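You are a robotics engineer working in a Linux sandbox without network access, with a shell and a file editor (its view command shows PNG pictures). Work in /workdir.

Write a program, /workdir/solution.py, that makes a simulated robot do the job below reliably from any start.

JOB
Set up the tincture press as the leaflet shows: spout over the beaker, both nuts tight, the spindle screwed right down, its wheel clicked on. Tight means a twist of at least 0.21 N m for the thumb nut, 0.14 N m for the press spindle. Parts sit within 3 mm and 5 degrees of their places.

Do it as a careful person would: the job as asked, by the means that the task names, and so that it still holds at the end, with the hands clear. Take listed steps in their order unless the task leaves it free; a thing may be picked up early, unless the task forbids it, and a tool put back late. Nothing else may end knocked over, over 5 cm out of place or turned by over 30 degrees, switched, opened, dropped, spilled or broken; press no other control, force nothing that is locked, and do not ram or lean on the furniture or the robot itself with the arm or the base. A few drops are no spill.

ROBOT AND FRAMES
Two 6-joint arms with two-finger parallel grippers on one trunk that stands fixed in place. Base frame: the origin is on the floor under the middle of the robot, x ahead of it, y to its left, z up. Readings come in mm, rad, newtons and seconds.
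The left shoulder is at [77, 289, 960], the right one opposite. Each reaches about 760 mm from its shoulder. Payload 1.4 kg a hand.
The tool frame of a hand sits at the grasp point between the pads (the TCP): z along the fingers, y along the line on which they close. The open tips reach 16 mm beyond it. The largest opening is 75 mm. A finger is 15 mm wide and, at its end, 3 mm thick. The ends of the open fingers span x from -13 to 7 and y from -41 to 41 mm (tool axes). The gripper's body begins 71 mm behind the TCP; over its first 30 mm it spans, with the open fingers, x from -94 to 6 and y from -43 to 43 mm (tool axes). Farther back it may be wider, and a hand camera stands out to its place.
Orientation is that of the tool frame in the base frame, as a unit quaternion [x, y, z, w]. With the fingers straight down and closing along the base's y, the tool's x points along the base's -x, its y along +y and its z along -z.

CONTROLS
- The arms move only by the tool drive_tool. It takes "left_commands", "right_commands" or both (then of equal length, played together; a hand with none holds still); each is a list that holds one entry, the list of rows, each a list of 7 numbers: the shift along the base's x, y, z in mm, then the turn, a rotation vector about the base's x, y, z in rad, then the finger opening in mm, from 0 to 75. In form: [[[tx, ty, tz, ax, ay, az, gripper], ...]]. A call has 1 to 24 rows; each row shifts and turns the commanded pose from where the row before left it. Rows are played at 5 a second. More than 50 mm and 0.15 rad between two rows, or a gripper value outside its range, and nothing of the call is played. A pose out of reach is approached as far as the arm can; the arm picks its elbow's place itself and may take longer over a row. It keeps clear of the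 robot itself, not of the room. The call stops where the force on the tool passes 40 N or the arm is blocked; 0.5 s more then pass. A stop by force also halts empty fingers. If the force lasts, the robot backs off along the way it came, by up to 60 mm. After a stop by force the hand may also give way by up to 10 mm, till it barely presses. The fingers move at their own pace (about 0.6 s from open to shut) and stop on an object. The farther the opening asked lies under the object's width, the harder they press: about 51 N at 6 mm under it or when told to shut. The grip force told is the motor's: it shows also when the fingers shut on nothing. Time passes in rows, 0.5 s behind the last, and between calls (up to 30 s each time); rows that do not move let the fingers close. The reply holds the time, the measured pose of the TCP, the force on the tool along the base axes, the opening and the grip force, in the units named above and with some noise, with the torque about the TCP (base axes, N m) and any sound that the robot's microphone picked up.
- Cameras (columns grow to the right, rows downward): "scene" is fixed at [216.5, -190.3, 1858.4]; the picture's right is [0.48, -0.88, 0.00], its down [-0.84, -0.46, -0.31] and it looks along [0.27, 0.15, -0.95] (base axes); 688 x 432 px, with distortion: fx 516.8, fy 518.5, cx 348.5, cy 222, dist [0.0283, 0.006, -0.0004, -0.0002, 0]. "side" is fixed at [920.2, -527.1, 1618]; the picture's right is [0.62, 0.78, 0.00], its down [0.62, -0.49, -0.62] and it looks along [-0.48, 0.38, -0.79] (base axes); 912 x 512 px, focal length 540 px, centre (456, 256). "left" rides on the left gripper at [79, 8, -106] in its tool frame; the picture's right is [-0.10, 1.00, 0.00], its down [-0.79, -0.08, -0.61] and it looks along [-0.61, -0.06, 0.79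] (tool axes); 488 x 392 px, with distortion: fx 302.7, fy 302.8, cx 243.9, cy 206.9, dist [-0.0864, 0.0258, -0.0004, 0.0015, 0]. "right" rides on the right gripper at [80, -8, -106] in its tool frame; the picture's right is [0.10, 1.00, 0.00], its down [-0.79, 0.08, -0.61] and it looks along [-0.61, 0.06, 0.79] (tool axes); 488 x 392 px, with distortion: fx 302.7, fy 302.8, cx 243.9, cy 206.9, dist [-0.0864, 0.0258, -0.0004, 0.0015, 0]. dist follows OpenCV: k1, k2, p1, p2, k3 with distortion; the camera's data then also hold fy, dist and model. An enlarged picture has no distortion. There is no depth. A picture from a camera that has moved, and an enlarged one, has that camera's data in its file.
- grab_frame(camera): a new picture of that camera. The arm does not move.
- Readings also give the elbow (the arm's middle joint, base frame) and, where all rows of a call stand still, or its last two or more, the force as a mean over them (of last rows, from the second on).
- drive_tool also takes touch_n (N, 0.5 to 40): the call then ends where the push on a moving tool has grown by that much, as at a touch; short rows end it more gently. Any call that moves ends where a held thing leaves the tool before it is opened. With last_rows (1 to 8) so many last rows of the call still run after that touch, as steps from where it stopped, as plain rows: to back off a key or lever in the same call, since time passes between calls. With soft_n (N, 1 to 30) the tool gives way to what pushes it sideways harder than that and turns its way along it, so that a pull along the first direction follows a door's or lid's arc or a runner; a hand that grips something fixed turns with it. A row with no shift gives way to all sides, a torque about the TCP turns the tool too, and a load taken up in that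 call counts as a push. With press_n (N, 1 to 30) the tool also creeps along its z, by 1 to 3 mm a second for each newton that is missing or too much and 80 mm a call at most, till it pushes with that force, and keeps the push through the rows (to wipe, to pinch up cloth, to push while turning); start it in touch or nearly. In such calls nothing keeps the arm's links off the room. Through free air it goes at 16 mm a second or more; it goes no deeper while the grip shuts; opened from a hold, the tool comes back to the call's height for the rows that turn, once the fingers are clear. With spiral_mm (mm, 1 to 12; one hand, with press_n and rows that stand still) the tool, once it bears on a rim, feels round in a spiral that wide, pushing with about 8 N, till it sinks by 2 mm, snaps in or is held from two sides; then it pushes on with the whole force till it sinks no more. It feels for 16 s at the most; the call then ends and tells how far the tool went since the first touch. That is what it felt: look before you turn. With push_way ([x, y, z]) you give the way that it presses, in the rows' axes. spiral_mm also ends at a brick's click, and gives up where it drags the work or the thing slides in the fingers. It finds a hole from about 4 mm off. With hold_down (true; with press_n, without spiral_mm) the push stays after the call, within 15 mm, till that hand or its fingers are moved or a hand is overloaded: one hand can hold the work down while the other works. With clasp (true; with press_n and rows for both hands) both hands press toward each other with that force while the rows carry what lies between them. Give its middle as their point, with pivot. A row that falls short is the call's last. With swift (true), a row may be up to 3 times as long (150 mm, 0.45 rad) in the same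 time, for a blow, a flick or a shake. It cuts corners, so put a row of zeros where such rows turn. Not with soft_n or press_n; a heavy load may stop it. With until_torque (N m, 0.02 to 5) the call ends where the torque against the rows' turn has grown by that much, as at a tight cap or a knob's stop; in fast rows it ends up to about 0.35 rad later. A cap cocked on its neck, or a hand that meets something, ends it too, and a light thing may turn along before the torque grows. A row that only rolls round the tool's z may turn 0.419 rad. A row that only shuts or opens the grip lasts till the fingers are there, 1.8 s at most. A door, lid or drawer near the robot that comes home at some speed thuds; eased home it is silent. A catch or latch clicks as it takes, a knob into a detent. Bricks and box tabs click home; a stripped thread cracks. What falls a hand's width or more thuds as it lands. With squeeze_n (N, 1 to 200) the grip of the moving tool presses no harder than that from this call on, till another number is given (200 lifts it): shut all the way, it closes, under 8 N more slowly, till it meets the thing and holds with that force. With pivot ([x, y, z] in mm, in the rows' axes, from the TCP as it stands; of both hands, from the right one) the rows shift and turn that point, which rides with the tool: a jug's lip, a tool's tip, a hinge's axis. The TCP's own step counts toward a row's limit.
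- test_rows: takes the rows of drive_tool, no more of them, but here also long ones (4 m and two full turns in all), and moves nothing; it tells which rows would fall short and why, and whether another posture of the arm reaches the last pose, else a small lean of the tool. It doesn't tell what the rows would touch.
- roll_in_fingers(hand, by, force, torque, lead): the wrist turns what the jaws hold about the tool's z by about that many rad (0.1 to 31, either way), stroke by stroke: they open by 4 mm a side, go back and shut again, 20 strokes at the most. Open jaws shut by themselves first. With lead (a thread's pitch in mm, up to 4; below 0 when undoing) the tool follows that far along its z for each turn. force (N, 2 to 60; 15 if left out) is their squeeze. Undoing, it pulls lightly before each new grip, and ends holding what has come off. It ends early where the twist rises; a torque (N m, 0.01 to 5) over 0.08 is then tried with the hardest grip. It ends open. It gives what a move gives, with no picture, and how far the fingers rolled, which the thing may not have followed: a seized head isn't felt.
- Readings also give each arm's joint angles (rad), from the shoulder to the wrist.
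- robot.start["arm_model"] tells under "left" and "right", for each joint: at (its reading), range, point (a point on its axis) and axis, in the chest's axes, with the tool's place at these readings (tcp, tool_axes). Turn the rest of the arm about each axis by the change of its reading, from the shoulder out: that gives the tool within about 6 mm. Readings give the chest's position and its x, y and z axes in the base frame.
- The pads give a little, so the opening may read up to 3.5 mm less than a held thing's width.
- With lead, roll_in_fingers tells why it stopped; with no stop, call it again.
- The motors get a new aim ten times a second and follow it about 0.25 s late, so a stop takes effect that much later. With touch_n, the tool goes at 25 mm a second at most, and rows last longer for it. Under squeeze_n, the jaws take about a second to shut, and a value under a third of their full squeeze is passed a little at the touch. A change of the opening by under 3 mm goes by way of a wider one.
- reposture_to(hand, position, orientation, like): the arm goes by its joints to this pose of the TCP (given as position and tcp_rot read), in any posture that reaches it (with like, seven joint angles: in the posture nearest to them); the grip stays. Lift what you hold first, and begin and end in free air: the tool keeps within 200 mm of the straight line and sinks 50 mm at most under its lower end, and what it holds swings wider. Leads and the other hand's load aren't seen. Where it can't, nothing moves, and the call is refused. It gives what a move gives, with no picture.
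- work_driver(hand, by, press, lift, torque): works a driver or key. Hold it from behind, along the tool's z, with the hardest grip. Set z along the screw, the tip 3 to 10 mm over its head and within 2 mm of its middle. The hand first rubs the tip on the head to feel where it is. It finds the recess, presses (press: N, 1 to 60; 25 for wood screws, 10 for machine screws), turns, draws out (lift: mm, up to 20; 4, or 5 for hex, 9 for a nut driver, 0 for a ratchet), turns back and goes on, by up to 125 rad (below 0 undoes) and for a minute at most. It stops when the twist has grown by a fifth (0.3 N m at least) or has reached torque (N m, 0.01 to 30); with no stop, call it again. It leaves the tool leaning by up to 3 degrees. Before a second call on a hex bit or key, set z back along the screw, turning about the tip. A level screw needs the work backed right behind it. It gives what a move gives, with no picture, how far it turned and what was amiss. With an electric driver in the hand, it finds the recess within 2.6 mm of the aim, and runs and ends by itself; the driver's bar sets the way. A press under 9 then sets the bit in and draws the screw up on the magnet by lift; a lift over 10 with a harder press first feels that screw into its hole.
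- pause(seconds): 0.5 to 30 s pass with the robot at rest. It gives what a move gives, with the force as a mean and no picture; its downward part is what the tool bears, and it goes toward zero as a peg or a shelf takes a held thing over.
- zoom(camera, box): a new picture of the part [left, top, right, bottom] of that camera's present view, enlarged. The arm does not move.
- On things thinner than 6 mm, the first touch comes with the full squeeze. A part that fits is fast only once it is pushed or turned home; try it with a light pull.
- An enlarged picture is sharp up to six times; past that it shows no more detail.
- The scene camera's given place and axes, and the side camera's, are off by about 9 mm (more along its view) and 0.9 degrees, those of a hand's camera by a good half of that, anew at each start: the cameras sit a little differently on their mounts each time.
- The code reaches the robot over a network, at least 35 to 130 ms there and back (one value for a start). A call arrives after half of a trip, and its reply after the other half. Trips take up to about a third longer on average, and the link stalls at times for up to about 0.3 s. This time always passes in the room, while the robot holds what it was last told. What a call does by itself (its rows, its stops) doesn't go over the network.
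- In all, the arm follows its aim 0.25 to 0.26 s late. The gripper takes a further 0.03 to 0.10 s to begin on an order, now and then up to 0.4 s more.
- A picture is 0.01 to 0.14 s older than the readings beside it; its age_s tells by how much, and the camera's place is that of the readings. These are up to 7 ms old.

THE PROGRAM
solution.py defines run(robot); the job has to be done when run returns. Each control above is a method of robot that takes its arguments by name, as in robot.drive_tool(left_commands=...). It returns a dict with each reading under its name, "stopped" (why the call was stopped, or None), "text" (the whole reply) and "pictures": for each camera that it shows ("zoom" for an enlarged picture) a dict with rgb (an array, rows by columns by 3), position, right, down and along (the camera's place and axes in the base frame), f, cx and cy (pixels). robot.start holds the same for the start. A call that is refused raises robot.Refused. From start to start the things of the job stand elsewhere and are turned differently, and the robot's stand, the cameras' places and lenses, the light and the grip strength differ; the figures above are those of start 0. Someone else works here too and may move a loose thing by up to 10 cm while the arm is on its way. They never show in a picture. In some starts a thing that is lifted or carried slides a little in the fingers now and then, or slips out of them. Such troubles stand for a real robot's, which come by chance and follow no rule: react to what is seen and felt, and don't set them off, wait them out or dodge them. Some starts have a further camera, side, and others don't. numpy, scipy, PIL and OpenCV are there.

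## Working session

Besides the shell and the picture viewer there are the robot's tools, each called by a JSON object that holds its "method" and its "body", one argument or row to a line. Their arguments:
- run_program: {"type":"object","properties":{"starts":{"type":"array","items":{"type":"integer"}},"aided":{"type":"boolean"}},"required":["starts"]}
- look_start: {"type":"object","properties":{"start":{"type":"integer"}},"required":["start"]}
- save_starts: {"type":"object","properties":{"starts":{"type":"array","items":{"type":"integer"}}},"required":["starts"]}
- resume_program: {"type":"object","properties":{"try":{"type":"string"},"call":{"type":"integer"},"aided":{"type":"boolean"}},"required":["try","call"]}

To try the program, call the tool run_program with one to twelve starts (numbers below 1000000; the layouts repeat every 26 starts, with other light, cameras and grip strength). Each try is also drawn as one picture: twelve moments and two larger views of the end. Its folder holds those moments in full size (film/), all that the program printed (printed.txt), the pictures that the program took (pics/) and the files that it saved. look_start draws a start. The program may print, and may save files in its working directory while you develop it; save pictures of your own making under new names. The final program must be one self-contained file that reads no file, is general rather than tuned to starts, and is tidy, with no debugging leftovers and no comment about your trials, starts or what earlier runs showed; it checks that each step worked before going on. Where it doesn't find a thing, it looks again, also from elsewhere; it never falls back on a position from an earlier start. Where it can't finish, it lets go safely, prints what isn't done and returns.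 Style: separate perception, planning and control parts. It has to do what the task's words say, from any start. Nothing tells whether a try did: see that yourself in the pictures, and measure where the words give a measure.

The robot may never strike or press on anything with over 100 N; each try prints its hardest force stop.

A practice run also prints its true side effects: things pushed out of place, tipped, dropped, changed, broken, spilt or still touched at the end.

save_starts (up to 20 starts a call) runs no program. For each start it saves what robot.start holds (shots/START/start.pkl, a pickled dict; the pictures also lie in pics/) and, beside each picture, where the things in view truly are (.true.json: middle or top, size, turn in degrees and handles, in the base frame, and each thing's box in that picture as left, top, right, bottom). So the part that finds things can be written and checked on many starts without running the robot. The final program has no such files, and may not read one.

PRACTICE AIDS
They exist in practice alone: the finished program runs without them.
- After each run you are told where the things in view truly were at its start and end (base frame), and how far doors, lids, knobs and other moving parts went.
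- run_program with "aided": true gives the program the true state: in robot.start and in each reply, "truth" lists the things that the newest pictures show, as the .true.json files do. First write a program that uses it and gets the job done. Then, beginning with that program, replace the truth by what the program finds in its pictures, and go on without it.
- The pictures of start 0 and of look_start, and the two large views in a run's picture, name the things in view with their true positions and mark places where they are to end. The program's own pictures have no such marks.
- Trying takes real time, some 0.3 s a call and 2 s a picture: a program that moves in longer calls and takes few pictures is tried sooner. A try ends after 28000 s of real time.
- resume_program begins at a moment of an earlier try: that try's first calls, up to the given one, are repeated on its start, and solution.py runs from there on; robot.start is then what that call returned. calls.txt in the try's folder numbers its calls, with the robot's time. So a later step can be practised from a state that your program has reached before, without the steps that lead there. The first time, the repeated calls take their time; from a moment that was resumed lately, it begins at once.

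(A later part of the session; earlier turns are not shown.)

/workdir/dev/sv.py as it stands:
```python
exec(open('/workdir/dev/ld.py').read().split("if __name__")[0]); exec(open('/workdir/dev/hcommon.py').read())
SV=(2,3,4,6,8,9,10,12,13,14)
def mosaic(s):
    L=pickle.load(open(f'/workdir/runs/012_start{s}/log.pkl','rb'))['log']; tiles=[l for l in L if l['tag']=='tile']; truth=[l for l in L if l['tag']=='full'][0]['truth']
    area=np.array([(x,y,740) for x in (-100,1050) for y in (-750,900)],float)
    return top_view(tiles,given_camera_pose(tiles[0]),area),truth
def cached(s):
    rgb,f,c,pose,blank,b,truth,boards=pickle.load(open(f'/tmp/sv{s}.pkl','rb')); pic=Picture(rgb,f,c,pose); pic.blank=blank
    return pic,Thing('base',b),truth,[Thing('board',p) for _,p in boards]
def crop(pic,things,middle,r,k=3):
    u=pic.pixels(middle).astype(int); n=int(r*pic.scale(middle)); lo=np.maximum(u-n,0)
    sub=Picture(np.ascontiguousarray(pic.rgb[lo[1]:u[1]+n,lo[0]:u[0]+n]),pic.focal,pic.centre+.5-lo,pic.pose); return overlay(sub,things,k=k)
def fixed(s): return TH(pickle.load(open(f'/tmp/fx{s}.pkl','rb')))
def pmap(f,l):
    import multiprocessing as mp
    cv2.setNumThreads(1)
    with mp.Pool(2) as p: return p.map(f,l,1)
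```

```bash
cd /workdir; ls runs | tail -20
```

```text
028_start8
030_start0
031_start0
031_start10
031_start27
031_start31
031_start33
031_start36
031_start37
031_start39
031_start41
031_start62
032_start26
032_start27
032_start31
032_start36
032_start37
032_start39
032_start40
032_start41
```

```bash
cd /workdir; ls runs/032_start26 runs/032_start26/*; cat runs/032_start26/printed.txt; cat runs/032_start26/calls.txt; cat runs/032_start26/log.txt
```

```text
runs/032_start26/calls.txt
runs/032_start26/film.png
runs/032_start26/log.txt
runs/032_start26/printed.txt
runs/032_start26/solution.py
runs/032_start26/start.pkl

runs/032_start26:
calls.txt
film
film.png
log.txt
pics
printed.txt
solution.py
start.pkl

runs/032_start26/film:
00_0s.png
01_0s.png
02_5s.png
03_5s.png
04_5s.png
05_5s.png
06_10s.png
07_10s.png
08_10s.png
09_10s.png
10_11s.png
11_11s.png

runs/032_start26/pics:
000_left.json
000_left.png
000_right.json
000_right.png
000_scene.json
000_scene.png
000_side.json
000_side.png
007_zoom.json
007_zoom.png
008_zoom.json
008_zoom.png
009_zoom.json
009_zoom.png
010_zoom.json
010_zoom.png
011_zoom.json
011_zoom.png
012_zoom.json
012_zoom.png
013_zoom.json
013_zoom.png
014_zoom.json
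014_zoom.png
015_zoom.json
015_zoom.png
1 0.9 s reposture_to
2 5.1 s drive_tool
3 5.9 s reposture_to
4 10.3 s drive_tool
5 10.4 s zoom
6 10.4 s zoom
7 10.5 s zoom
8 10.6 s zoom
9 10.6 s zoom
10 10.7 s zoom
11 10.8 s zoom
12 10.8 s zoom
13 10.9 s zoom
[1 t1 r2] reset aim True [-0.7  0.   0.   0.  -0.2  0. ]
[3 t6 r8] reset aim True [0. 0. 0. 0. 0. 0.]
[13 t10 r180] camera scene [-8.7 10.6  0.   0.   0.   2.8]
```

```bash
cd /workdir; wc -l src/*; cat src/30_survey.py
```

```text
    29 src/00_head.py
   398 src/10_geom.py
   313 src/20_vision.py
   204 src/30_survey.py
   188 src/40_kin.py
   572 src/50_plan.py
   281 src/60_arm.py
   313 src/70_room.py
   379 src/80_skills.py
   208 src/90_job.py
  2885 total
# ======================================================================================
# Perception: finding things in a view of the whole table
# ======================================================================================

TOP_VIEW_SCALE = 1.4


def top_view(tiles, pose, area):
    """Joins enlarged pictures of a camera at pose into one that looks straight down on the points of area."""
    down = shift(*place(pose)) @ spin('z', -np.pi / 2) @ spin('x', np.pi)
    focal = TOP_VIEW_SCALE * (place(pose)[2] - TABLE)
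    pixels = Picture(np.zeros((1, 1, 3)), focal, (0.5, 0.5), down).pixels(area)
    centre, size = -pixels.min(0), tuple(int(v) // 2 * 2 for v in np.ptp(pixels, axis=0))
    total, weight = np.zeros((*size[::-1], 3), np.float32), np.zeros(size[::-1], np.float32)
    for tile in tiles:
        lens = np.array([[tile['f'], 0, tile['cx'] - 0.5], [0, tile['f'], tile['cy'] - 0.5], [0, 0, 1]])
        warp = np.array([[focal, 0, centre[0]], [0, focal, centre[1]], [0, 0, 1]]) @ (inverse(down) @ pose)[:3, :3]
        warp = warp @ inverse(lens)
        rows, columns = (np.minimum(np.arange(n), np.arange(n)[::-1]).clip(0, 20) for n in tile['rgb'].shape[:2])
        share = cv2.warpPerspective(np.outer(rows, columns).astype(np.float32), warp, size) + 1e-5
        total += share[..., None] * cv2.warpPerspective(tile['rgb'], warp, size, flags=cv2.INTER_CUBIC,
                                                        borderMode=cv2.BORDER_REPLICATE)
        weight += share
    picture = Picture((total / weight[..., None]).astype(np.uint8), focal, centre + 0.5, down)
    picture.blank = cv2.dilate((weight < 0.5).astype(np.uint8), np.ones((7, 7))) > 0
    return picture


def grid(frame, low, high, step):
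    """Points on the table, about step apart, that fill a rectangle given in a frame."""
    x, y = (np.linspace(a, b, 2 * int(np.ceil((b - a) / step)) + 1)[1::2] for a, b in zip(low, high))
    return apply(frame, [(a, b, 0) for a in x for b in y])


def candidates(picture, kind, turns, spots, reach, count):
    """The best matches, at different places, of a thing in any of the turns within reach of any of the spots."""
    found = [slid(picture.halved, Thing(kind, shift(*spot) @ turn), reach) for spot in spots for turn in turns]
    best = []
    for _, thing in best_first(found):
        if len(best) < count and all(norm(thing.middle - other.middle) > 15 for other in best):
            best.append(thing)
    return best


def best_match(picture, kind, turns, spots, reach, tilt=0.005):
    """(score, thing) of the one large thing of a kind."""
    return best_of(refine(picture, thing, (tilt, tilt, 0.1, 8, 8, 8), widths=(8, 6, 4, 2.5, 1.5, 1.2))
                   for thing in candidates(picture, kind, turns, spots, reach, 4))


def find_base(picture):
    """The base, and the motion of the camera under which it stands level on the table."""
    score, base = best_match(picture, 'base', yaws(60), grid(shift(z=TABLE), (100, -550), (750, 550), 130), 65, 0.015)
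    if score < 0.45:
        raise Setback('the base is not in sight')
    move = turned_about(picture.eye, np.cross(base.pose[:3, 2], UP))
    move = shift(z=TABLE - place(move @ base.pose)[2]) @ move
    return Thing('base', on_table(*place(move @ base.pose)[:2], heading(base.pose))), move


FIXTURES = [[('ring', 75, -95)], [('block', 65, 110), ('pin', -85, 110), ('pin', -30, 110)]]
BOARD_DISTANCE = 630.0


def find_boards(picture, base):
    """The two boards, which lie side by side with the base between them, and what is fixed on them."""
    score, first = best_match(picture, 'board', yaws(90, np.pi), grid(shift(z=TABLE), (50, -650), (700, 750), 350), 175)
    beyond = first.pose @ shift(np.sign(place(inverse(first.pose) @ base.pose)[0]) * BOARD_DISTANCE)
    turns = spin('z', heading(first.pose) + np.radians(np.arange(-16, 17, 2)))
    other_score, second = best_match(picture, 'board', turns, [place(beyond)], 90)
    if score < 0.45 or other_score < 0.25:
        raise Setback('the boards are not in sight')
    poses = [on_table(*board.middle[:2], heading(board.pose)) for board in (first, second)]
    poses = [pose @ spin('z', np.pi * (pose[:3, 1] @ place(base.pose) < 0)) for pose in poses]
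    choices = [[Thing(kind, pose @ shift(x, y, 8)) for pose, group in zip(order, FIXTURES) for kind, x, y in group]
               for order in (poses, poses[::-1])]
    fixtures = max(choices, key=lambda things: sum(refine(picture, thing, widths=(2, 1.5))[0] for thing in things))
    return [Thing('board', pose) for pose in poses] + fixtures


def workplace(things):
    """A frame on the table in the middle between the boards; its y points away from the robot."""
    a, b = (thing.pose for thing in things if thing.kind == 'board')
    along = (place(a) - place(b)) * np.sign((place(a) - place(b)) @ a[:3, 0])
    return on_table(*(place(a) + place(b))[:2] / 2, np.arctan2(along[1], along[0]))


def find_leaflet(picture, frame):
    turns = spin('z', heading(frame) + np.radians(np.arange(-21, 22, 3)))
    return best_match(picture, 'leaflet', turns, grid(frame, (-180, 200), (180, 480), 40), 20)


def without(picture, things):
    """The picture with the edges of known things, and all of the leaflet's sheet, left blank."""
    blank = picture.blank.astype(np.uint8)
    for x, y in np.round(picture.pixels(visible_edges(picture, things, spacing=2.0)[0])).astype(int):
        cv2.circle(blank, (int(x), int(y)), 3, 1, -1)
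    copy = Picture(picture.rgb, picture.focal, picture.centre + 0.5, picture.pose)
    copy.blank = blank > 0
    for thing in things:
        if thing.kind == 'leaflet':
            copy.blank_out(apply(thing.pose, thing.shape.skin))
    return copy


def colour(picture, thing):
    """Tint, blueness and brightness (as logarithms) within a thing's outline, glare left out; or None."""
    corners = cv2.convexHull(picture.pixels(apply(thing.pose, thing.shape.skin)).astype(np.float32))[:, 0]
    where = corners.mean(0) + np.linspace(0.1, 0.9, 24)[:, None, None] * (corners - corners.mean(0))
    x, y = np.round(where[picture.shows(where)]).astype(int).T
    pixels = picture.rgb[y, x][~picture.blank[y, x]]
    red, green, blue = np.log(pixels[pixels[:, 1] < 240] + 12.0).T
    if len(green) <= max(12, len(pixels) / 2):
        return None
    return np.median([red + blue / 2 - 1.5 * green, blue - (red + green) / 2, green], axis=1)


# Each part's colour as it differs from that of the boards, and how far it varies.
COLOURS = {'beaker': ((0.03, 0.2, -0.35), (0.04, 0.12, 0.3)), 'strainer': ((0.04, 0.24, -0.85), (0.04, 0.08, 0.35)),
           'pan': ((0.03, 0.29, -0.06), (0.04, 0.1, 0.3)), 'basket': ((0.06, 0.04, -1.0), (0.07, 0.14, 0.63)),
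           'pouch': ((-0.09, -0.02, 0.19), (0.04, 0.14, 0.2)), 'ram': ((0.04, -0.35, -0.29), (0.04, 0.09, 0.2)),
           'sleeve': ((0.13, 0.05, -1.65), (0.07, 0.13, 0.3)), 'bar': ((-0.31, 0.17, -0.89), (0.1, 0.08, 0.28)),
           'nut': ((-0.2, -0.85, -0.37), (0.11, 0.22, 0.38)), 'spindle': ((0.05, 0.19, -0.25), (0.04, 0.09, 0.25)),
           'wheel': ((0.96, -0.4, -1.18), (0.22, 0.15, 0.33))}
SURE, LIKELY, DOUBTFUL = 0.5, 0.38, 0.22


def likeness(picture, part, things):
    """What a part's colour adds to the score of its edges."""
    boards = [colour(picture, thing) for thing in things if thing.kind == 'board']
    seen, boards = colour(picture, part), [board for board in boards if board is not None]
    if seen is None or not boards:
        return -0.05
    usual, scatter = COLOURS[part.kind]
    return -np.clip(0.07 * (norm((seen - np.mean(boards, 0) - usual) / scatter) - 2.2), 0, 0.45)


def part_candidates(picture, bare, kind, angle, things, area):
    """(score, thing) for the likeliest places in an area of a part that rests at a lean; bare lacks known edges."""
    round_in_plan = SHAPES[kind].symmetric and abs(np.sin(angle)) < 0.1
    turns = (SHAPES[kind].looks[::2] if round_in_plan else yaws(48, np.pi) if kind == 'bar'
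             else yaws(8 if kind == 'pan' else 24))
    turns = shift(z=4) @ resting_poses(kind, angle, turns)
    step = 80 if round_in_plan else 170
    spots = grid(*area, step)
    spots = spots[picture.shows(picture.pixels(spots), -step * picture.scale(spots.mean(0)) / 2)]
    reach = min(step, *np.subtract(area[2], area[1])) / 2 + 3
    rough = [(conviction(bare.halved, thing, width=2) + likeness(picture, thing, things), thing)
             for thing in candidates(bare, kind, turns, spots, reach, 40)
             if not any(overlap(thing, other) for other in things)]
    found = [locate(picture, thing, things, 4)[1] for score, thing in best_first(rough)[:5] if score > 0.1]
    return [(conviction(bare, thing, neighbours(thing, things)) + likeness(picture, thing, things), thing)
            for thing in found]


def overlap(a, b):
    """Whether two things as found would fill the same room."""
    if 'board' in (a.kind, b.kind) or norm(a.middle - b.middle) > a.shape.radius + b.shape.radius:
        return False
    hulls = [cv2.convexHull(apply(thing.pose, thing.shape.skin)[:, :2].astype(np.float32)) for thing in (a, b)]
    if 'base' in (a.kind, b.kind) or 'leaflet' in (a.kind, b.kind):
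        part, large = (a, b) if a.shape.radius < b.shape.radius else (b, a)
        return np.median(large.shape.distance(apply(inverse(large.pose) @ part.pose, part.shape.skin))) < 0
    return cv2.intersectConvexConvex(*hulls)[0] > 0.3 * min(cv2.contourArea(hull) for hull in hulls)


def find_parts(picture, missing, things, area):
    """Gives (score, part) for what may be one of the missing parts, the plain cases first, then the likeliest.

    The known things, and with them what the function missing tells, may change from one part to the next.
    """
    for plain, least in ((True, SURE), (False, DOUBTFUL)):
        bare, rivals = without(picture, things), []
        for kind in dict.fromkeys(missing()):
            for angle in np.radians(RESTS[kind][:1] if plain else RESTS[kind]):
                rivals += [(score - np.interp(lean(part.pose), (0.5, 0.7, 2.0, 3.0), (0, 0.03, 0.03, 0.15)), part)
                           for score, part in part_candidates(picture, bare, kind, angle, things, area)]
        D.rivals = rivals #DBG
        for score, part in best_first(rivals):
            if score > least and part.kind in missing() and not any(overlap(part, other) for other in things):
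                yield score, part


def refind(picture, group, reach, turn):
    """The level motion, up to reach mm and about turn rad, that a rigid group of things has made, and its score."""
    middle = group[0].middle
    guesses = []
    for angle in np.arange(-turn, turn + 0.01, 0.1):
        move = turned_about(middle, angle * UP)
        slide, score = slide_search(picture.halved, moved(group, move), reach)
        guesses.append((score, slide @ move))
    move = best_of(guesses)[1]
    more, score = fit([picture], moved(group, move), shift(*place(move, middle)), (0.001, 0.001, 0.1, 8, 8, 0.5),
                      widths=(8, 6, 4, 2.5, 1.5, 1.2))
    return more @ move, score


def align_camera(picture, things):
    """The motion of a picture's camera under which it sees the known things where they are."""
    move = slide_search(picture.halved, things, 35)[0]
    more = fit([picture], moved(things, move), picture.pose, [0.015] * 3 + [9] * 3, widths=(10, 8, 6, 4, 2.5, 1.5))[0]
    return inverse(more @ move)
```

```bash
cd /workdir; cat src/70_room.py
```

```text
# ======================================================================================
# Control: getting about and looking round
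# ======================================================================================

PARKED = np.array([-2.2, -0.2, 1.65, 1.4, np.pi / 2, 0.0])
AHEAD = np.array([0.0, -0.2, 1.65, 1.4, np.pi / 2, 0.0])
WHOLE_TABLE = np.array([(x, y, TABLE) for x in (-100, 1050) for y in (-800, 900)])
SEARCH_LOW, SEARCH_HIGH = (-560, -240), (560, 400)
BASE_VIEWS = 7
MM = np.array([1e3, 1e3, 1e3, 1, 1, 1]) #DBG


class Room:
    """What is known of the things on the table, and the means to keep that up to date.

    press holds the base and the parts that are in their places; placed is a part that has been let go on
    the press but is not yet known to be right.
    """

    def __init__(self, robot):
        self.rig = Rig(robot)
        self.arms = self.rig.arms
        self.cameras = {name: given_camera_pose(robot.start['pictures'][name])
                        for name in ('scene', 'side') if name in robot.start['pictures']}
        self.aligned = set()
        self.things, self.press, self.placed = [], [], None
        self.sightings, self.stands, self.false_finds = [], [], []
        self.vain_searches = 0

    @property
    def models(self):
        return {side: arm.model for side, arm in self.arms.items()}

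    @property
    def base(self):
        return self.press[0]

    @property
    def loose(self):
        return [thing for thing in self.things if thing.kind in RESTS and thing not in (*self.press, self.placed)]

    def missing(self):
        """The kinds of the parts whose places are not known."""
        return list((Counter(step.kind for step in STEPS) - Counter(thing.kind for thing in self.things)).elements())

    def others(self, *left_out):
        return [thing for thing in self.things if thing not in left_out]

    def obstacles(self, *left_out):
        return self.others(*left_out) + [TRUNK]

    # ---- getting about

    def travel(self, arm, goal, opening=None, margin=22.0):
        """Takes the arm, with what it holds, round all things to the joint angles goal."""
        things = self.obstacles()
        arm.opening = arm.opening if opening is None else opening
        width = arm.width if arm.load else max(arm.opening, arm.width)
        if not np.isfinite(goal).all() or arm_clearance(arm.model, goal, things, arm.opening) < -3:
            raise Setback(f'the {arm.side} arm has no room where it is to go')
        path = plan_path(arm.model, arm.q, goal, lambda q: arm_clearance(arm.model, q, things, width, arm.load), margin)
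        if not arm.aim_known:
            arm.reset_aim()
        postures = np.vstack([arm.q, arm.steps(path, 32.0 if arm.load else 45.0)])
        try:
            arm.run(postures[1:])
        except Blocked:
            arm.model.barred.append(postures[min(sweep(postures, arm.q).argmin() + 1, len(postures) - 1)])
            arm.retrace(postures)
            raise
        if not arm.aim_known:
            arm.reset_aim()

    def come_down_to(self, arm, tool, opening=None):
        """Travels to a tool pose, arriving from as far above as the arm reaches."""
        rise = next((rise for rise in (26, 18, 10) if arm.reaches(shift(z=rise) @ tool)), 0)
        self.travel(arm, arm.model.joints(shift(z=rise) @ tool), opening)
        if rise:
            arm.move(tool, 10.0)

    def swing(self, arm, posture=PARKED):
        """Brings the arm to a resting posture; parked, it is out of the other's way and out of the cameras' views."""
        for last_try in (False, False, True):
            try:
                if abs(arm.q - posture).max() > 0.2:
                    self.travel(arm, posture, margin=35.0)
                return
            except Setback:
                if last_try:
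                    raise
                arm.back_off()

    def use(self, side):
        self.swing(self.arms['left' if side == 'right' else 'right'])
        return self.arms[side]

    # ---- looking round

    def look(self, camera, pose, area):
        """A view from above on the points of area, joined from enlarged pictures, with the robot left blank."""
        whole = self.rig.lens(camera, pose)
        pixels = whole.pixels(area)
        low, high = np.clip([pixels.min(0) - 10, pixels.max(0) + 10], 0, whole.size)
        counts = np.ceil((high - low + 1) / whole.size * 0.9 * TOP_VIEW_SCALE / whole.scale(area.mean(0))).astype(int)
        magnification = 0.93 * (whole.size * counts / (high - low + 1)).min()
        tiles = [self.rig.zoom(camera, low + (high - low) * (np.array(tile) + 0.5) / counts, magnification)
                 for tile in np.ndindex(*counts)]
        picture = top_view(tiles, pose, area)
        for hull in TRUNK_HULLS + [hull for arm in self.arms.values() for hull in arm.model.hulls(arm.q, arm.width)]:
            picture.blank_out(hull)
        return picture

    def fixed_views(self, area):
        """(camera, picture) for the fixed cameras, with the arms first aside and then ahead."""
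        for posture, camera in itertools.product((PARKED, AHEAD), self.cameras):
            for arm in self.arms.values():
                self.swing(arm, posture)
            yield camera, self.look(camera, self.cameras[camera], area)

    def views(self):
        """(picture, part of the table) for views of the workplace from ever other places, at last from the hands."""
        frame = workplace(self.things)
        corners = apply(frame, box_corners((*SEARCH_LOW, 0), (*SEARCH_HIGH, 70)))
        for camera, picture in self.fixed_views(corners):
            if camera not in self.aligned:
                self.move_camera(camera, picture, align_camera(picture, self.others(*self.loose)))
            yield picture, (frame, SEARCH_LOW, SEARCH_HIGH)
        for spot in grid(np.eye(4), SEARCH_LOW, SEARCH_HIGH, 300):
            with suppress(Setback):
                arm, low, high = self.look_at(place(frame, spot), self.obstacles()), spot[:2] - 180, spot[:2] + 180
                corners = apply(frame, box_corners((*low, 0), (*high, 0)))
                yield self.look(arm.side, arm.tool @ arm.model.mount, corners), (frame, low, high)

    def move_camera(self, camera, picture, move):
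        D.p('camera', camera, as_vector(inverse(picture.pose) @ move @ picture.pose) * MM) #DBG
        picture.move_camera(move)
        self.cameras[camera] = move @ self.cameras[camera]
        self.aligned.add(camera)

    def plausible(self, part):
        """Whether a find is within reach, and has not twice turned out to be nothing."""
        reach = min(norm((part.middle - place(model.root))[:2]) for model in self.models.values())
        return reach < 780 and sum(other.kind == part.kind and norm(other.middle - part.middle) < 15
                                   for other in self.false_finds) < 2

    def forget(self, part):
        self.things.remove(part)
        self.false_finds.append(part)

    def add_parts(self, picture, area):
        """Notes the missing parts that a picture shows; doubtful ones only if a hand's camera confirms them."""
        doubts = 0
        for score, part in find_parts(picture, self.missing, self.things, area):
            D.p('found', part.kind, score, part.middle, np.degrees(lean(part.pose)), self.plausible(part)) #DBG
            if self.plausible(part) and score > LIKELY and upright(part):
                self.things.append(part)
            elif self.plausible(part) and self.sightings and doubts < 4:
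                doubts += 1
                with suppress(Setback):
                    self.look_closer(part)
        D.p('missing', self.missing(), D.pic('top', picture.halved, self.things)) #DBG

    def look_at(self, point, things):
        """Brings a hand's camera over a point on the table; returns that arm."""
        view = plan_view(self.models, point, things)
        if view is None:
            raise Setback('no hand gets a view of the place')
        arm = self.use(view[0])
        self.travel(arm, view[1], 75, margin=40)
        return arm

    def look_closer(self, find):
        """Notes the part that is at the place of a doubtful find, or else that there is none."""
        picture = self.look_at(find.middle, self.obstacles() + [find]).picture(find.middle, find.shape.radius + 55)
        area = on_table(*find.middle[:2], 0), (-25, -25), (25, 25)
        score, part = next(find_parts(picture, lambda: [find.kind], self.things, area), (0, find))
        D.p('closer', score, part.middle, np.degrees(lean(part.pose)), D.true(part), D.pic('closer', picture, [part])) #DBG
        (self.things if score > DOUBTFUL else self.false_finds).append(part)

    def survey(self):
        """The first look: finds the base, the boards, the leaflet and such parts as are in sight."""
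        for camera, picture in self.fixed_views(WHOLE_TABLE):
            try:
                base, move = find_base(picture)
                self.move_camera(camera, picture, move)
                fixed = find_boards(picture, base)
            except Setback:
                self.aligned.clear()
                continue
            frame = workplace(fixed)
            self.things, self.press = [base, *fixed, find_leaflet(picture, frame)[1]], [base]
            return self.add_parts(picture, (frame, SEARCH_LOW, SEARCH_HIGH))
        raise Setback('the base and the boards are not in sight')

    def search(self, press_moved=False):
        """Checks that the known things are still there, and looks for the missing parts till all are found."""
        for count, (picture, area) in enumerate(self.views()):
            if count == 0:
                self.check_parts(picture)
                self.check_press(picture, press_moved)
            if self.missing():
                self.add_parts(picture, area)
            if not self.missing():
                self.vain_searches = 0
                return
        self.vain_searches += 1
        self.false_finds.clear()

    def check_parts(self, picture):
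        for part in self.loose:
            if picture.sees(part) and not self.perched(part):
                thing = locate(picture, part, self.others(part), 10)[1]
                score = conviction(picture, thing, neighbours(part, self.others(part)))
                score += likeness(picture, thing, self.things)
                D.p('check', part.kind, score, thing.middle - part.middle) #DBG
                if score < (0.3 if upright(part) else 0.17):
                    self.things.remove(part)

    def check_press(self, picture, press_moved):
        """If the press has moved, it is measured anew by both hands."""
        group = self.press + [self.placed] * bool(self.placed)
        move, score = refind(picture, self.press, 130, 0.8)
        change = as_vector(inverse(self.base.pose) @ move @ self.base.pose)
        D.p('check press', score, change * MM, D.pic('press', picture.halved, moved(group, move))) #DBG
        if score > 0.3 and (press_moved or norm(change[3:]) > 8 or abs(change[2]) > 0.05):
            self.shift_press(move)
            self.add_stand()
            for side in self.arms:
                self.sight_base_from_views(side, max(2, BASE_VIEWS - self.count_sightings(side)))

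    def perched(self, part):
        """Whether a part lies on the press and not on the table."""
        return part.middle[2] - place(rest(part, self.things), part.shape.middle)[2] > 9

    # ---- calibration

    def add_stand(self):
        self.stands.append((*place(self.base.pose)[:2], heading(self.base.pose)))

    def count_sightings(self, side):
        return sum(sighting[0] == side for sighting in self.sightings)

    def shift_press(self, move):
        for thing in self.press + [self.placed] * bool(self.placed):
            thing.pose = move @ thing.pose

    def calibrate_mount(self, arm):
        """Measures where the hand's camera sits, from pictures of the fingers; tells whether that worked."""
        pictures, openings = [], []
        for opening in (30, 75):
            arm.set_fingers(opening)
            picture = arm.picture(place(arm.tool), 45)
            picture.pose, picture.mount = arm.model.mount, None
            pictures.append(picture)
            openings.append(arm.width)
        mount, score = measure_mount(pictures, openings)
        D.p('mount', arm.side, score, as_vector(inverse(arm.model.mount) @ mount) * MM) #DBG
        if score > 0.45:
            arm.model.mount = mount
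        return score > 0.45

    def sight_base(self, arm):
        """Measures the base with the hand's camera and calibrates anew; tells whether the base was found."""
        reach = (70, 40, 25)[min(2, self.count_sightings(arm.side))]
        picture = arm.picture(place(self.base.pose @ SIGHT_POINT), 110 + reach)
        hiders = self.others(*self.press)
        found = moved(self.press, slide_search(picture, self.press, reach, hiders)[0])
        move, score = fit([picture], found, found[0].pose @ SIGHT_POINT, [0.1] * 3 + [20] * 3, hiders,
                          (8, 6, 6, 4, 4, 2.5, 1.5, 1.2))
        D.p('sight', arm.side, score, as_vector(inverse(self.base.pose) @ move @ found[0].pose) * MM, D.pic('sight', picture, moved(found, move), hiders)) #DBG
        if score < 0.3:
            return False
        seen = inverse(picture.pose) @ move @ found[0].pose
        self.sightings.append((arm.side, len(self.stands) - 1, arm.read, arm.torques, arm.slack, seen))
        models, stands = calibrate(self.models, self.sightings, self.stands)
        for side, model in models.items():
            self.arms[side].model = model
        self.shift_press(on_table(*stands[-1]) @ inverse(self.base.pose))
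        return True

    def sight_base_from_views(self, side, count):
        """Looks at the base from so many places, and from spare ones where that fails."""
        arm, seen = self.use(side), 0
        views = plan_base_views(arm.model, self.base.pose, self.obstacles(), count + 4)
        views, spares = views[:count], views[count:]
        while views:
            view = views.pop(int(sweep(np.array(views), arm.q).argmin()))
            with suppress(Setback):
                self.travel(arm, view, 75, margin=40)
                seen += self.sight_base(arm)
            if spares and seen + len(views) < count:
                views.append(spares.pop(0))

    def calibrate_arms(self):
        """Calibrates both arms on the base, and carries the correction of its place over to all that was seen."""
        self.add_stand()
        supposed = self.base.pose
        for side, arm in self.arms.items():
            for posture in (arm.q, AHEAD, PARKED):
                self.swing(arm, posture)
                if self.calibrate_mount(arm):
                    break
            self.sight_base_from_views(side, BASE_VIEWS)
            D.p('cal', side, np.round(arm.model.error * np.r_[[1e3] * 18, MM, MM, 1, 1, 1], 1).tolist(), place(self.base.pose), np.degrees(heading(self.base.pose))) #DBG
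        if len(self.sightings) < 4:
            raise Setback('the cameras on the hands do not find the base')
        move = self.base.pose @ inverse(supposed)
        for thing in self.others(self.base):
            thing.pose = move @ thing.pose
        for camera in self.aligned:
            self.cameras[camera] = move @ self.cameras[camera]
```

```bash
cd /workdir; head -c 1500 runs/032_start37/log.txt; echo; echo ----; head -c 1500 runs/032_start36/log.txt; echo; cat dev/hcommon.py; cat dev/h8.py; cat dev/tv.py
```

```text
[1 t1 r1] reset aim True [-0.1  0.1 -0.1 -0.2  0.1  0. ]
[3 t6 r9] reset aim True [0. 0. 0. 0. 0. 0.]
[20 t11 r192] camera scene [  0.4  -2.3  -0.    0.    0.  -10. ]
[20 t11 r442] found sleeve 0.81 [ 493.1 -335.5  776.9] 0.13 True
[20 t11 r442] found beaker 0.77 [272.3 -13.1 760.3] 0.50 True
[20 t11 r442] found bar 0.74 [ 630.2 -412.4  750.7] 1.58 True
[20 t11 r442] found nut 0.69 [ 266.3 -365.8  755.9] 0.49 True
[20 t11 r442] found strainer 0.67 [ 333.2 -119.4  751.5] 2.38 True
[20 t11 r442] found pouch 0.65 [451.9 433.9 762.1] 0.71 True
[20 t11 r442] found sleeve 0.63 [ 251.6 -132.3  768.9] 0.18 True
[20 t11 r442] found spindle 0.59 [ 449.1 -394.7  781.5] 0.50 True
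[20 t11 r442] found nut 0.57 [ 287.6 -261.6  755.9] 0.31 True
[20 t11 r442] found ram 0.55 [550.7 163.9 764.7] 2.07 True
[20 t11 r442] found basket 0.55 [244.3 310.8 772.7] 13.30 True
[20 t11 r442] found pan 0.55 [575.2 364.6 756.8] 2.01 True
[20 t11 r442] found wheel 0.51 [ 415.9 -465.8  760.2] 0.63 True
[20 t11 r443] missing [] #0
[24 t46 r476] mount left 0.91 [-0.4  9.8  0.  -0.6 -1.  -6. ]
[25 t48 r478] reset aim True [ 0.4  0.2  0.1 -0.1 -0.3  2.1]
[28 t54 r488] sight left 0.67 [-55.6  -3.4   7.6  -2.2  -8.6 -12.8] #1
[30 t58 r496] sight left 0.67 [ 5.5  1.7 -0.3 -6.   0.8  2.4] #2
[33 t67 r511] sight left 0.68 [-2.9  4.8  3.5 -1.  -1.5  0.7] #3
[35 t71 r519] sight left 0.70 [ 1.9 -2.3  5.6  0.   1.8  1.3] #4
[37 t74 r526] sight left 0.63 [ 3.6  1.1 -5.3  0.  -0.2  1.9] #5
[39 t79 r535] sight left 0.67 [-8.
----
[1 t1 r1] reset aim True [ 0.3  0.  -0.1 -0.1 -0.2  0. ]
[3 t6 r8] reset aim True [ 0.  -0.2 -0.1  0.1  0.   0. ]
[20 t10 r173] camera scene [-2.5 -1.5 -0.   0.   0.  -9.9]
[20 t10 r435] found bar 0.83 [580.7 135.9 759. ] 0.95 True
[20 t10 r435] found nut 0.78 [424.  118.1 755.9] 0.44 True
[20 t10 r435] found beaker 0.78 [227.4 480.1 768.6] 0.47 True
[20 t10 r435] found spindle 0.76 [754.1 150.9 773.5] 0.75 True
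[20 t10 r435] found sleeve 0.72 [726.4 231.6 776.9] 0.23 True
[20 t10 r435] found sleeve 0.69 [680.2 250.6 776.9] 0.16 True
[20 t10 r435] found ram 0.60 [ 40.3 598.1 764.7] 0.40 True
[20 t10 r435] found strainer 0.54 [302.  539.9 755.8] 26.95 True
[20 t10 r435] found pouch 0.53 [235.8 622.7 770.3] 0.84 True
[20 t10 r555] found wheel 0.48 [535.   -2.5 760.3] 0.70 True
[20 t10 r555] found pan 0.45 [160.6 728.9 758.9] 0.67 True
[20 t10 r555] found nut 0.26 [444.9  40.6 748. ] 0.39 True
[20 t10 r555] missing ['basket', 'nut'] #0
[24 t45 r589] mount left 0.94 [-3.2 -4.8 -0.2  5.1  2.5 -3.7]
[25 t47 r591] reset aim True [ 1.5  0.1 -0.1 -0.2  0.3 -1.1]
[27 t50 r598] sight left 0.62 [ 30.6 -65.9  27.8  14.    1.3  -9.6] #1
[29 t53 r604] sight left 0.67 [10.3 -8.4 -8.8  4.9  1.6  5. ] #2
[32 t62 r619] sight left 0.69 [ 5.4 10.4 -1.2 -3.7  3.7  5.3] #3
[34 t65 r626] sight left 0.65 [-1.9 -0.3 -0.5  1.1  0.4  2.3] #4
[37 t74 r640] sight left 0.62 [-8.6 -4.5 -3.1  0.5  0.8 -0.5] #5
[40 t84 r654] sight left 0.65 [-3.9  6.2  3.7  0.2 -1.5 -1.4] #6
[42 t88 r662] sight left 0.56 [  1
import json,glob,traceback
KIND={'press base':'base','porcelain beaker':'beaker','little strainer':'strainer','drip pan':'pan','punched basket':'basket','herb pouch':'pouch','wooden ram':'ram','spacer sleeve':'sleeve','cross bar':'bar','thumb nut':'nut','press spindle':'spindle','hand wheel':'wheel','tincture press leaflet':'leaflet','basket parts board':'board','screw parts board':'board'}
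def from_truth(ts):
    out=[]
    for t in ts:
        k=KIND.get(t['name'])
        if not k: continue
        p=shift(*t['centre'][:2],740 if k in('board','base','leaflet') else t['foot_top_z'][0])@spin('z',np.radians(t['yaw']))
        if k=='pan': p=p@shift(y=12.3)
        if k=='bar': pass
        out.append(Thing(k,p))
    return out
def layout_truth(s):
    T={}
    for f in glob.glob(f'/workdir/shots/{s%26}/pics/*.true.json'):
        for t in json.load(open(f))['things']: T[(t['name'],tuple(t['centre']))]=t
    return list(T.values())
def start_no(): return int(os.getcwd().split('start')[-1].split('_')[0].split('/')[0])
def restore(job,path):
    st=pickle.load(open(path,'rb')); job.things=[Thing(k,p) for k,p in st['things']]; job.press=[job.things[i] for i in st['press']]; job.base=job.press[0]
    job.sightings,job.stands=st['sightings'],st['stands']
    for s,a in job.arms.items(): e,m,a.slack,a.aim,a.opening=st["arms"][s]; a.model=ArmModel(s,e,m)
    job.load=st['load'] and Thing(*st['load']); job.grip=st['grip'] and Grip(*st['grip']); D.n=int(path.split('ck_')[-1][:-4])
    for k,v in st.get('extra',{}).items(): setattr(job,k,v)
def side_look(job,point,tag,things=()):
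    cam='side' if 'side' in job.rig.robot.start['pictures'] else 'scene'; lens=job.rig.robot.start['pictures'][cam]; w=Picture(lens['rgb'],lens['f'],(lens['cx'],lens['cy']),given_camera_pose(lens))
    d=job.rig.zoom(cam,w.pixels(point),6); return D.pic(tag,Picture(d['rgb'],d['f'],(d['cx'],d['cy']),w.pose),things)
def true_of(job,kind,near):
    c=[t for t in D.truth if KIND.get(t['name'])==kind]
    if c: t=min(c,key=lambda t:norm(np.array(t['centre'])-near)); return t['centre'],t['foot_top_z'],'yaw',t['yaw'],'tilt',t['tilt']

def resumed(robot,run,n):
    st=pickle.load(open(f'/workdir/runs/{run}/start.pkl','rb')); robot.start=dict(robot.start); robot.start['pictures']=st
    job=Job(robot); restore(job,f'/workdir/runs/{run}/ck_{n}.pkl'); return job
def keep_start(robot): pickle.dump(robot.start['pictures'],open('start.pkl','wb'))
def brief(r): return ' | '.join(l for l in r['text'].splitlines() if not l.startswith(('left_','right_','chest','t:','truth','left joints allow','right joints allow')))[:500]
def brief(r): return ' | '.join(l for l in r['text'].splitlines() if not l.startswith(('left_','right_','chest','t:','truth','left joints allow','right joints allow')))[:400]
def d_true(thing):
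    c=[t for t in getattr(D,'truth',None) or [] if KIND.get(t['name'])==thing.kind]
    if not c: return ''
    t=min(c,key=lambda t:norm(np.array(t['centre'])-thing.middle)); return 'TRUE %s %s y%d t%d'%([int(v) for v in t['centre']],[int(v) for v in t['foot_top_z']],t['yaw'],t['tilt'])
def d_save(job,tag):
    st=dict(things=[(t.kind,t.pose) for t in job.things],press=[job.things.index(t) for t in job.press],placed=job.placed and job.things.index(job.placed),sightings=job.sightings,stands=job.stands,
      arms={s:(a.model.error,a.model.mount,a.slack,a.aim,a.opening) for s,a in job.arms.items()},cameras=job.cameras,aligned=job.aligned,done=len(job.done))
    pickle.dump(st,open('ck_%d.pkl'%D.n,'wb')); D.p('CHECKPOINT',tag,D.n,'cpu %.0f'%time.process_time()); pickle.dump(D.tr,open('track.pkl','wb'))
def step_done(job,step):
    part=job.press[-1]; D.p('DONE',step.name,d_true(part),'want',part.middle); d_save(job,step.kind)
_call=D.call
def d_call(name,args,reply):
    _call(name,args,reply)
    if name!='zoom' and not reply.get('stopped'):
        b=' | '.join(l for l in brief(reply).split(' | ') if l and not l.startswith(('stops so far','hardest press')))
        if b: D.p('TEXT',b)
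D.brief,D.true,D.save,D.step_done,D.call=brief,d_true,d_save,step_done,d_call
_persist=Job.persist
def persist(job,step,action):
    def act():
        try: return action()
        except Setback: d_save(job,'setback'); raise
    return _persist(job,step,act)
Job.persist=persist
_run=run
def run(robot):
    keep_start(robot)
    try: _run(robot)
    except Exception: D.p(traceback.format_exc()); print(traceback.format_exc()[-300:])
    print(D.n,round(D.t),round(time.time()-D.t0))
# the survey and search on recorded views: tv.py "[starts]"
exec(open('/workdir/dev/sv.py').read())
VS=(0,10,27,31,33,36,37,39,41,62)
def views(s):
    V,truth=pickle.load(open(f'/workdir/runs/031_start{s}/views.pkl','rb')); out=[]
    for cam,png,f,c,pose,bl in V:
        p=Picture(cv2.imdecode(png,1),f,c,pose); p.blank=np.unpackbits(bl)[:p.blank.size].reshape(p.blank.shape)>0; out.append((cam,p))
    T={}
    for t in truth: T[(t['name'],tuple(t['centre']))]=t
    return out,[t for t in T.values() if t['name'] in KIND]
def prepared(s):
    V,truth=views(s); f=f'/tmp/tv{s}.pkl'
    if not os.path.exists(f):
        pic=V[0][1]; base,move=find_base(pic); pic.move_camera(move); fx=find_boards(pic,base); th=[base,*fx,find_leaflet(pic,workplace(fx))[1]]
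        mv={'scene':move}
        for cam,p in V[1:]:
            if cam not in mv: mv[cam]=align_camera(p,th)
        pickle.dump((mv,[(t.kind,t.pose) for t in th]),open(f,'wb')); V,truth=views(s)
    mv,th=pickle.load(open(f,'rb')); th=TH(th)
    for cam,p in V: p.move_camera(mv[cam])
    b=[t for t in truth if t['name']=='press base'][0]; off=place(th[0].pose)-b['centre']; off[2]=0
    return V,th,truth,off
def nm(x,truth,off):
    t=min(truth,key=lambda t:norm((x.middle-off-t['centre'])[:2])); d=norm((x.middle-off-t['centre'])[:2])
    return ('!'+KIND[t['name']][:4] if KIND[t['name']]!=x.kind else ('/%d:%d'%(np.degrees(lean(x.pose)),t['tilt']) if max(np.degrees(lean(x.pose)),t['tilt'])>3 else '')+('d%d'%d if d>7 else '')) if d<18 else '!-'
def one(s):
    V,th,truth,off=prepared(s); F=workplace(th); t=time.time(); txt=f'{s}:'
    miss=lambda:list((Counter(st.kind for st in STEPS)-Counter(x.kind for x in th)).elements())
    for cam,pic in V:
        if not miss(): break
        txt+=' ['+cam+']'
        for sc,x in find_parts(pic,miss,th,(F,(-560,-240),(560,400))):
            n=nm(x,truth,off); sure=sc>LIKELY and upright(x)
            txt+=' %s%s%.2f%s'%('' if sure else '?l%d'%np.degrees(lean(x.pose)),x.kind[:4],sc,n)
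            if sure or '!' not in n: th.append(x)
        bad=sorted([(a,b) for a,b in D.rivals if '!' in nm(b,truth,off) and a>.3],key=lambda e:-e[0])[:3]
        txt+=' BAD'*bool(bad)+''.join(' %s%.2f%s/%d'%(b.kind[:4],a,nm(b,truth,off),np.degrees(lean(b.pose))) for a,b in bad)
    print(txt,'n=%d'%sum(x.kind in RESTS for x in th),'%.0fs'%(time.time()-t),flush=True)
if __name__=='__main__': pmap(one,VS if len(sys.argv)<2 else eval(sys.argv[1]))
```

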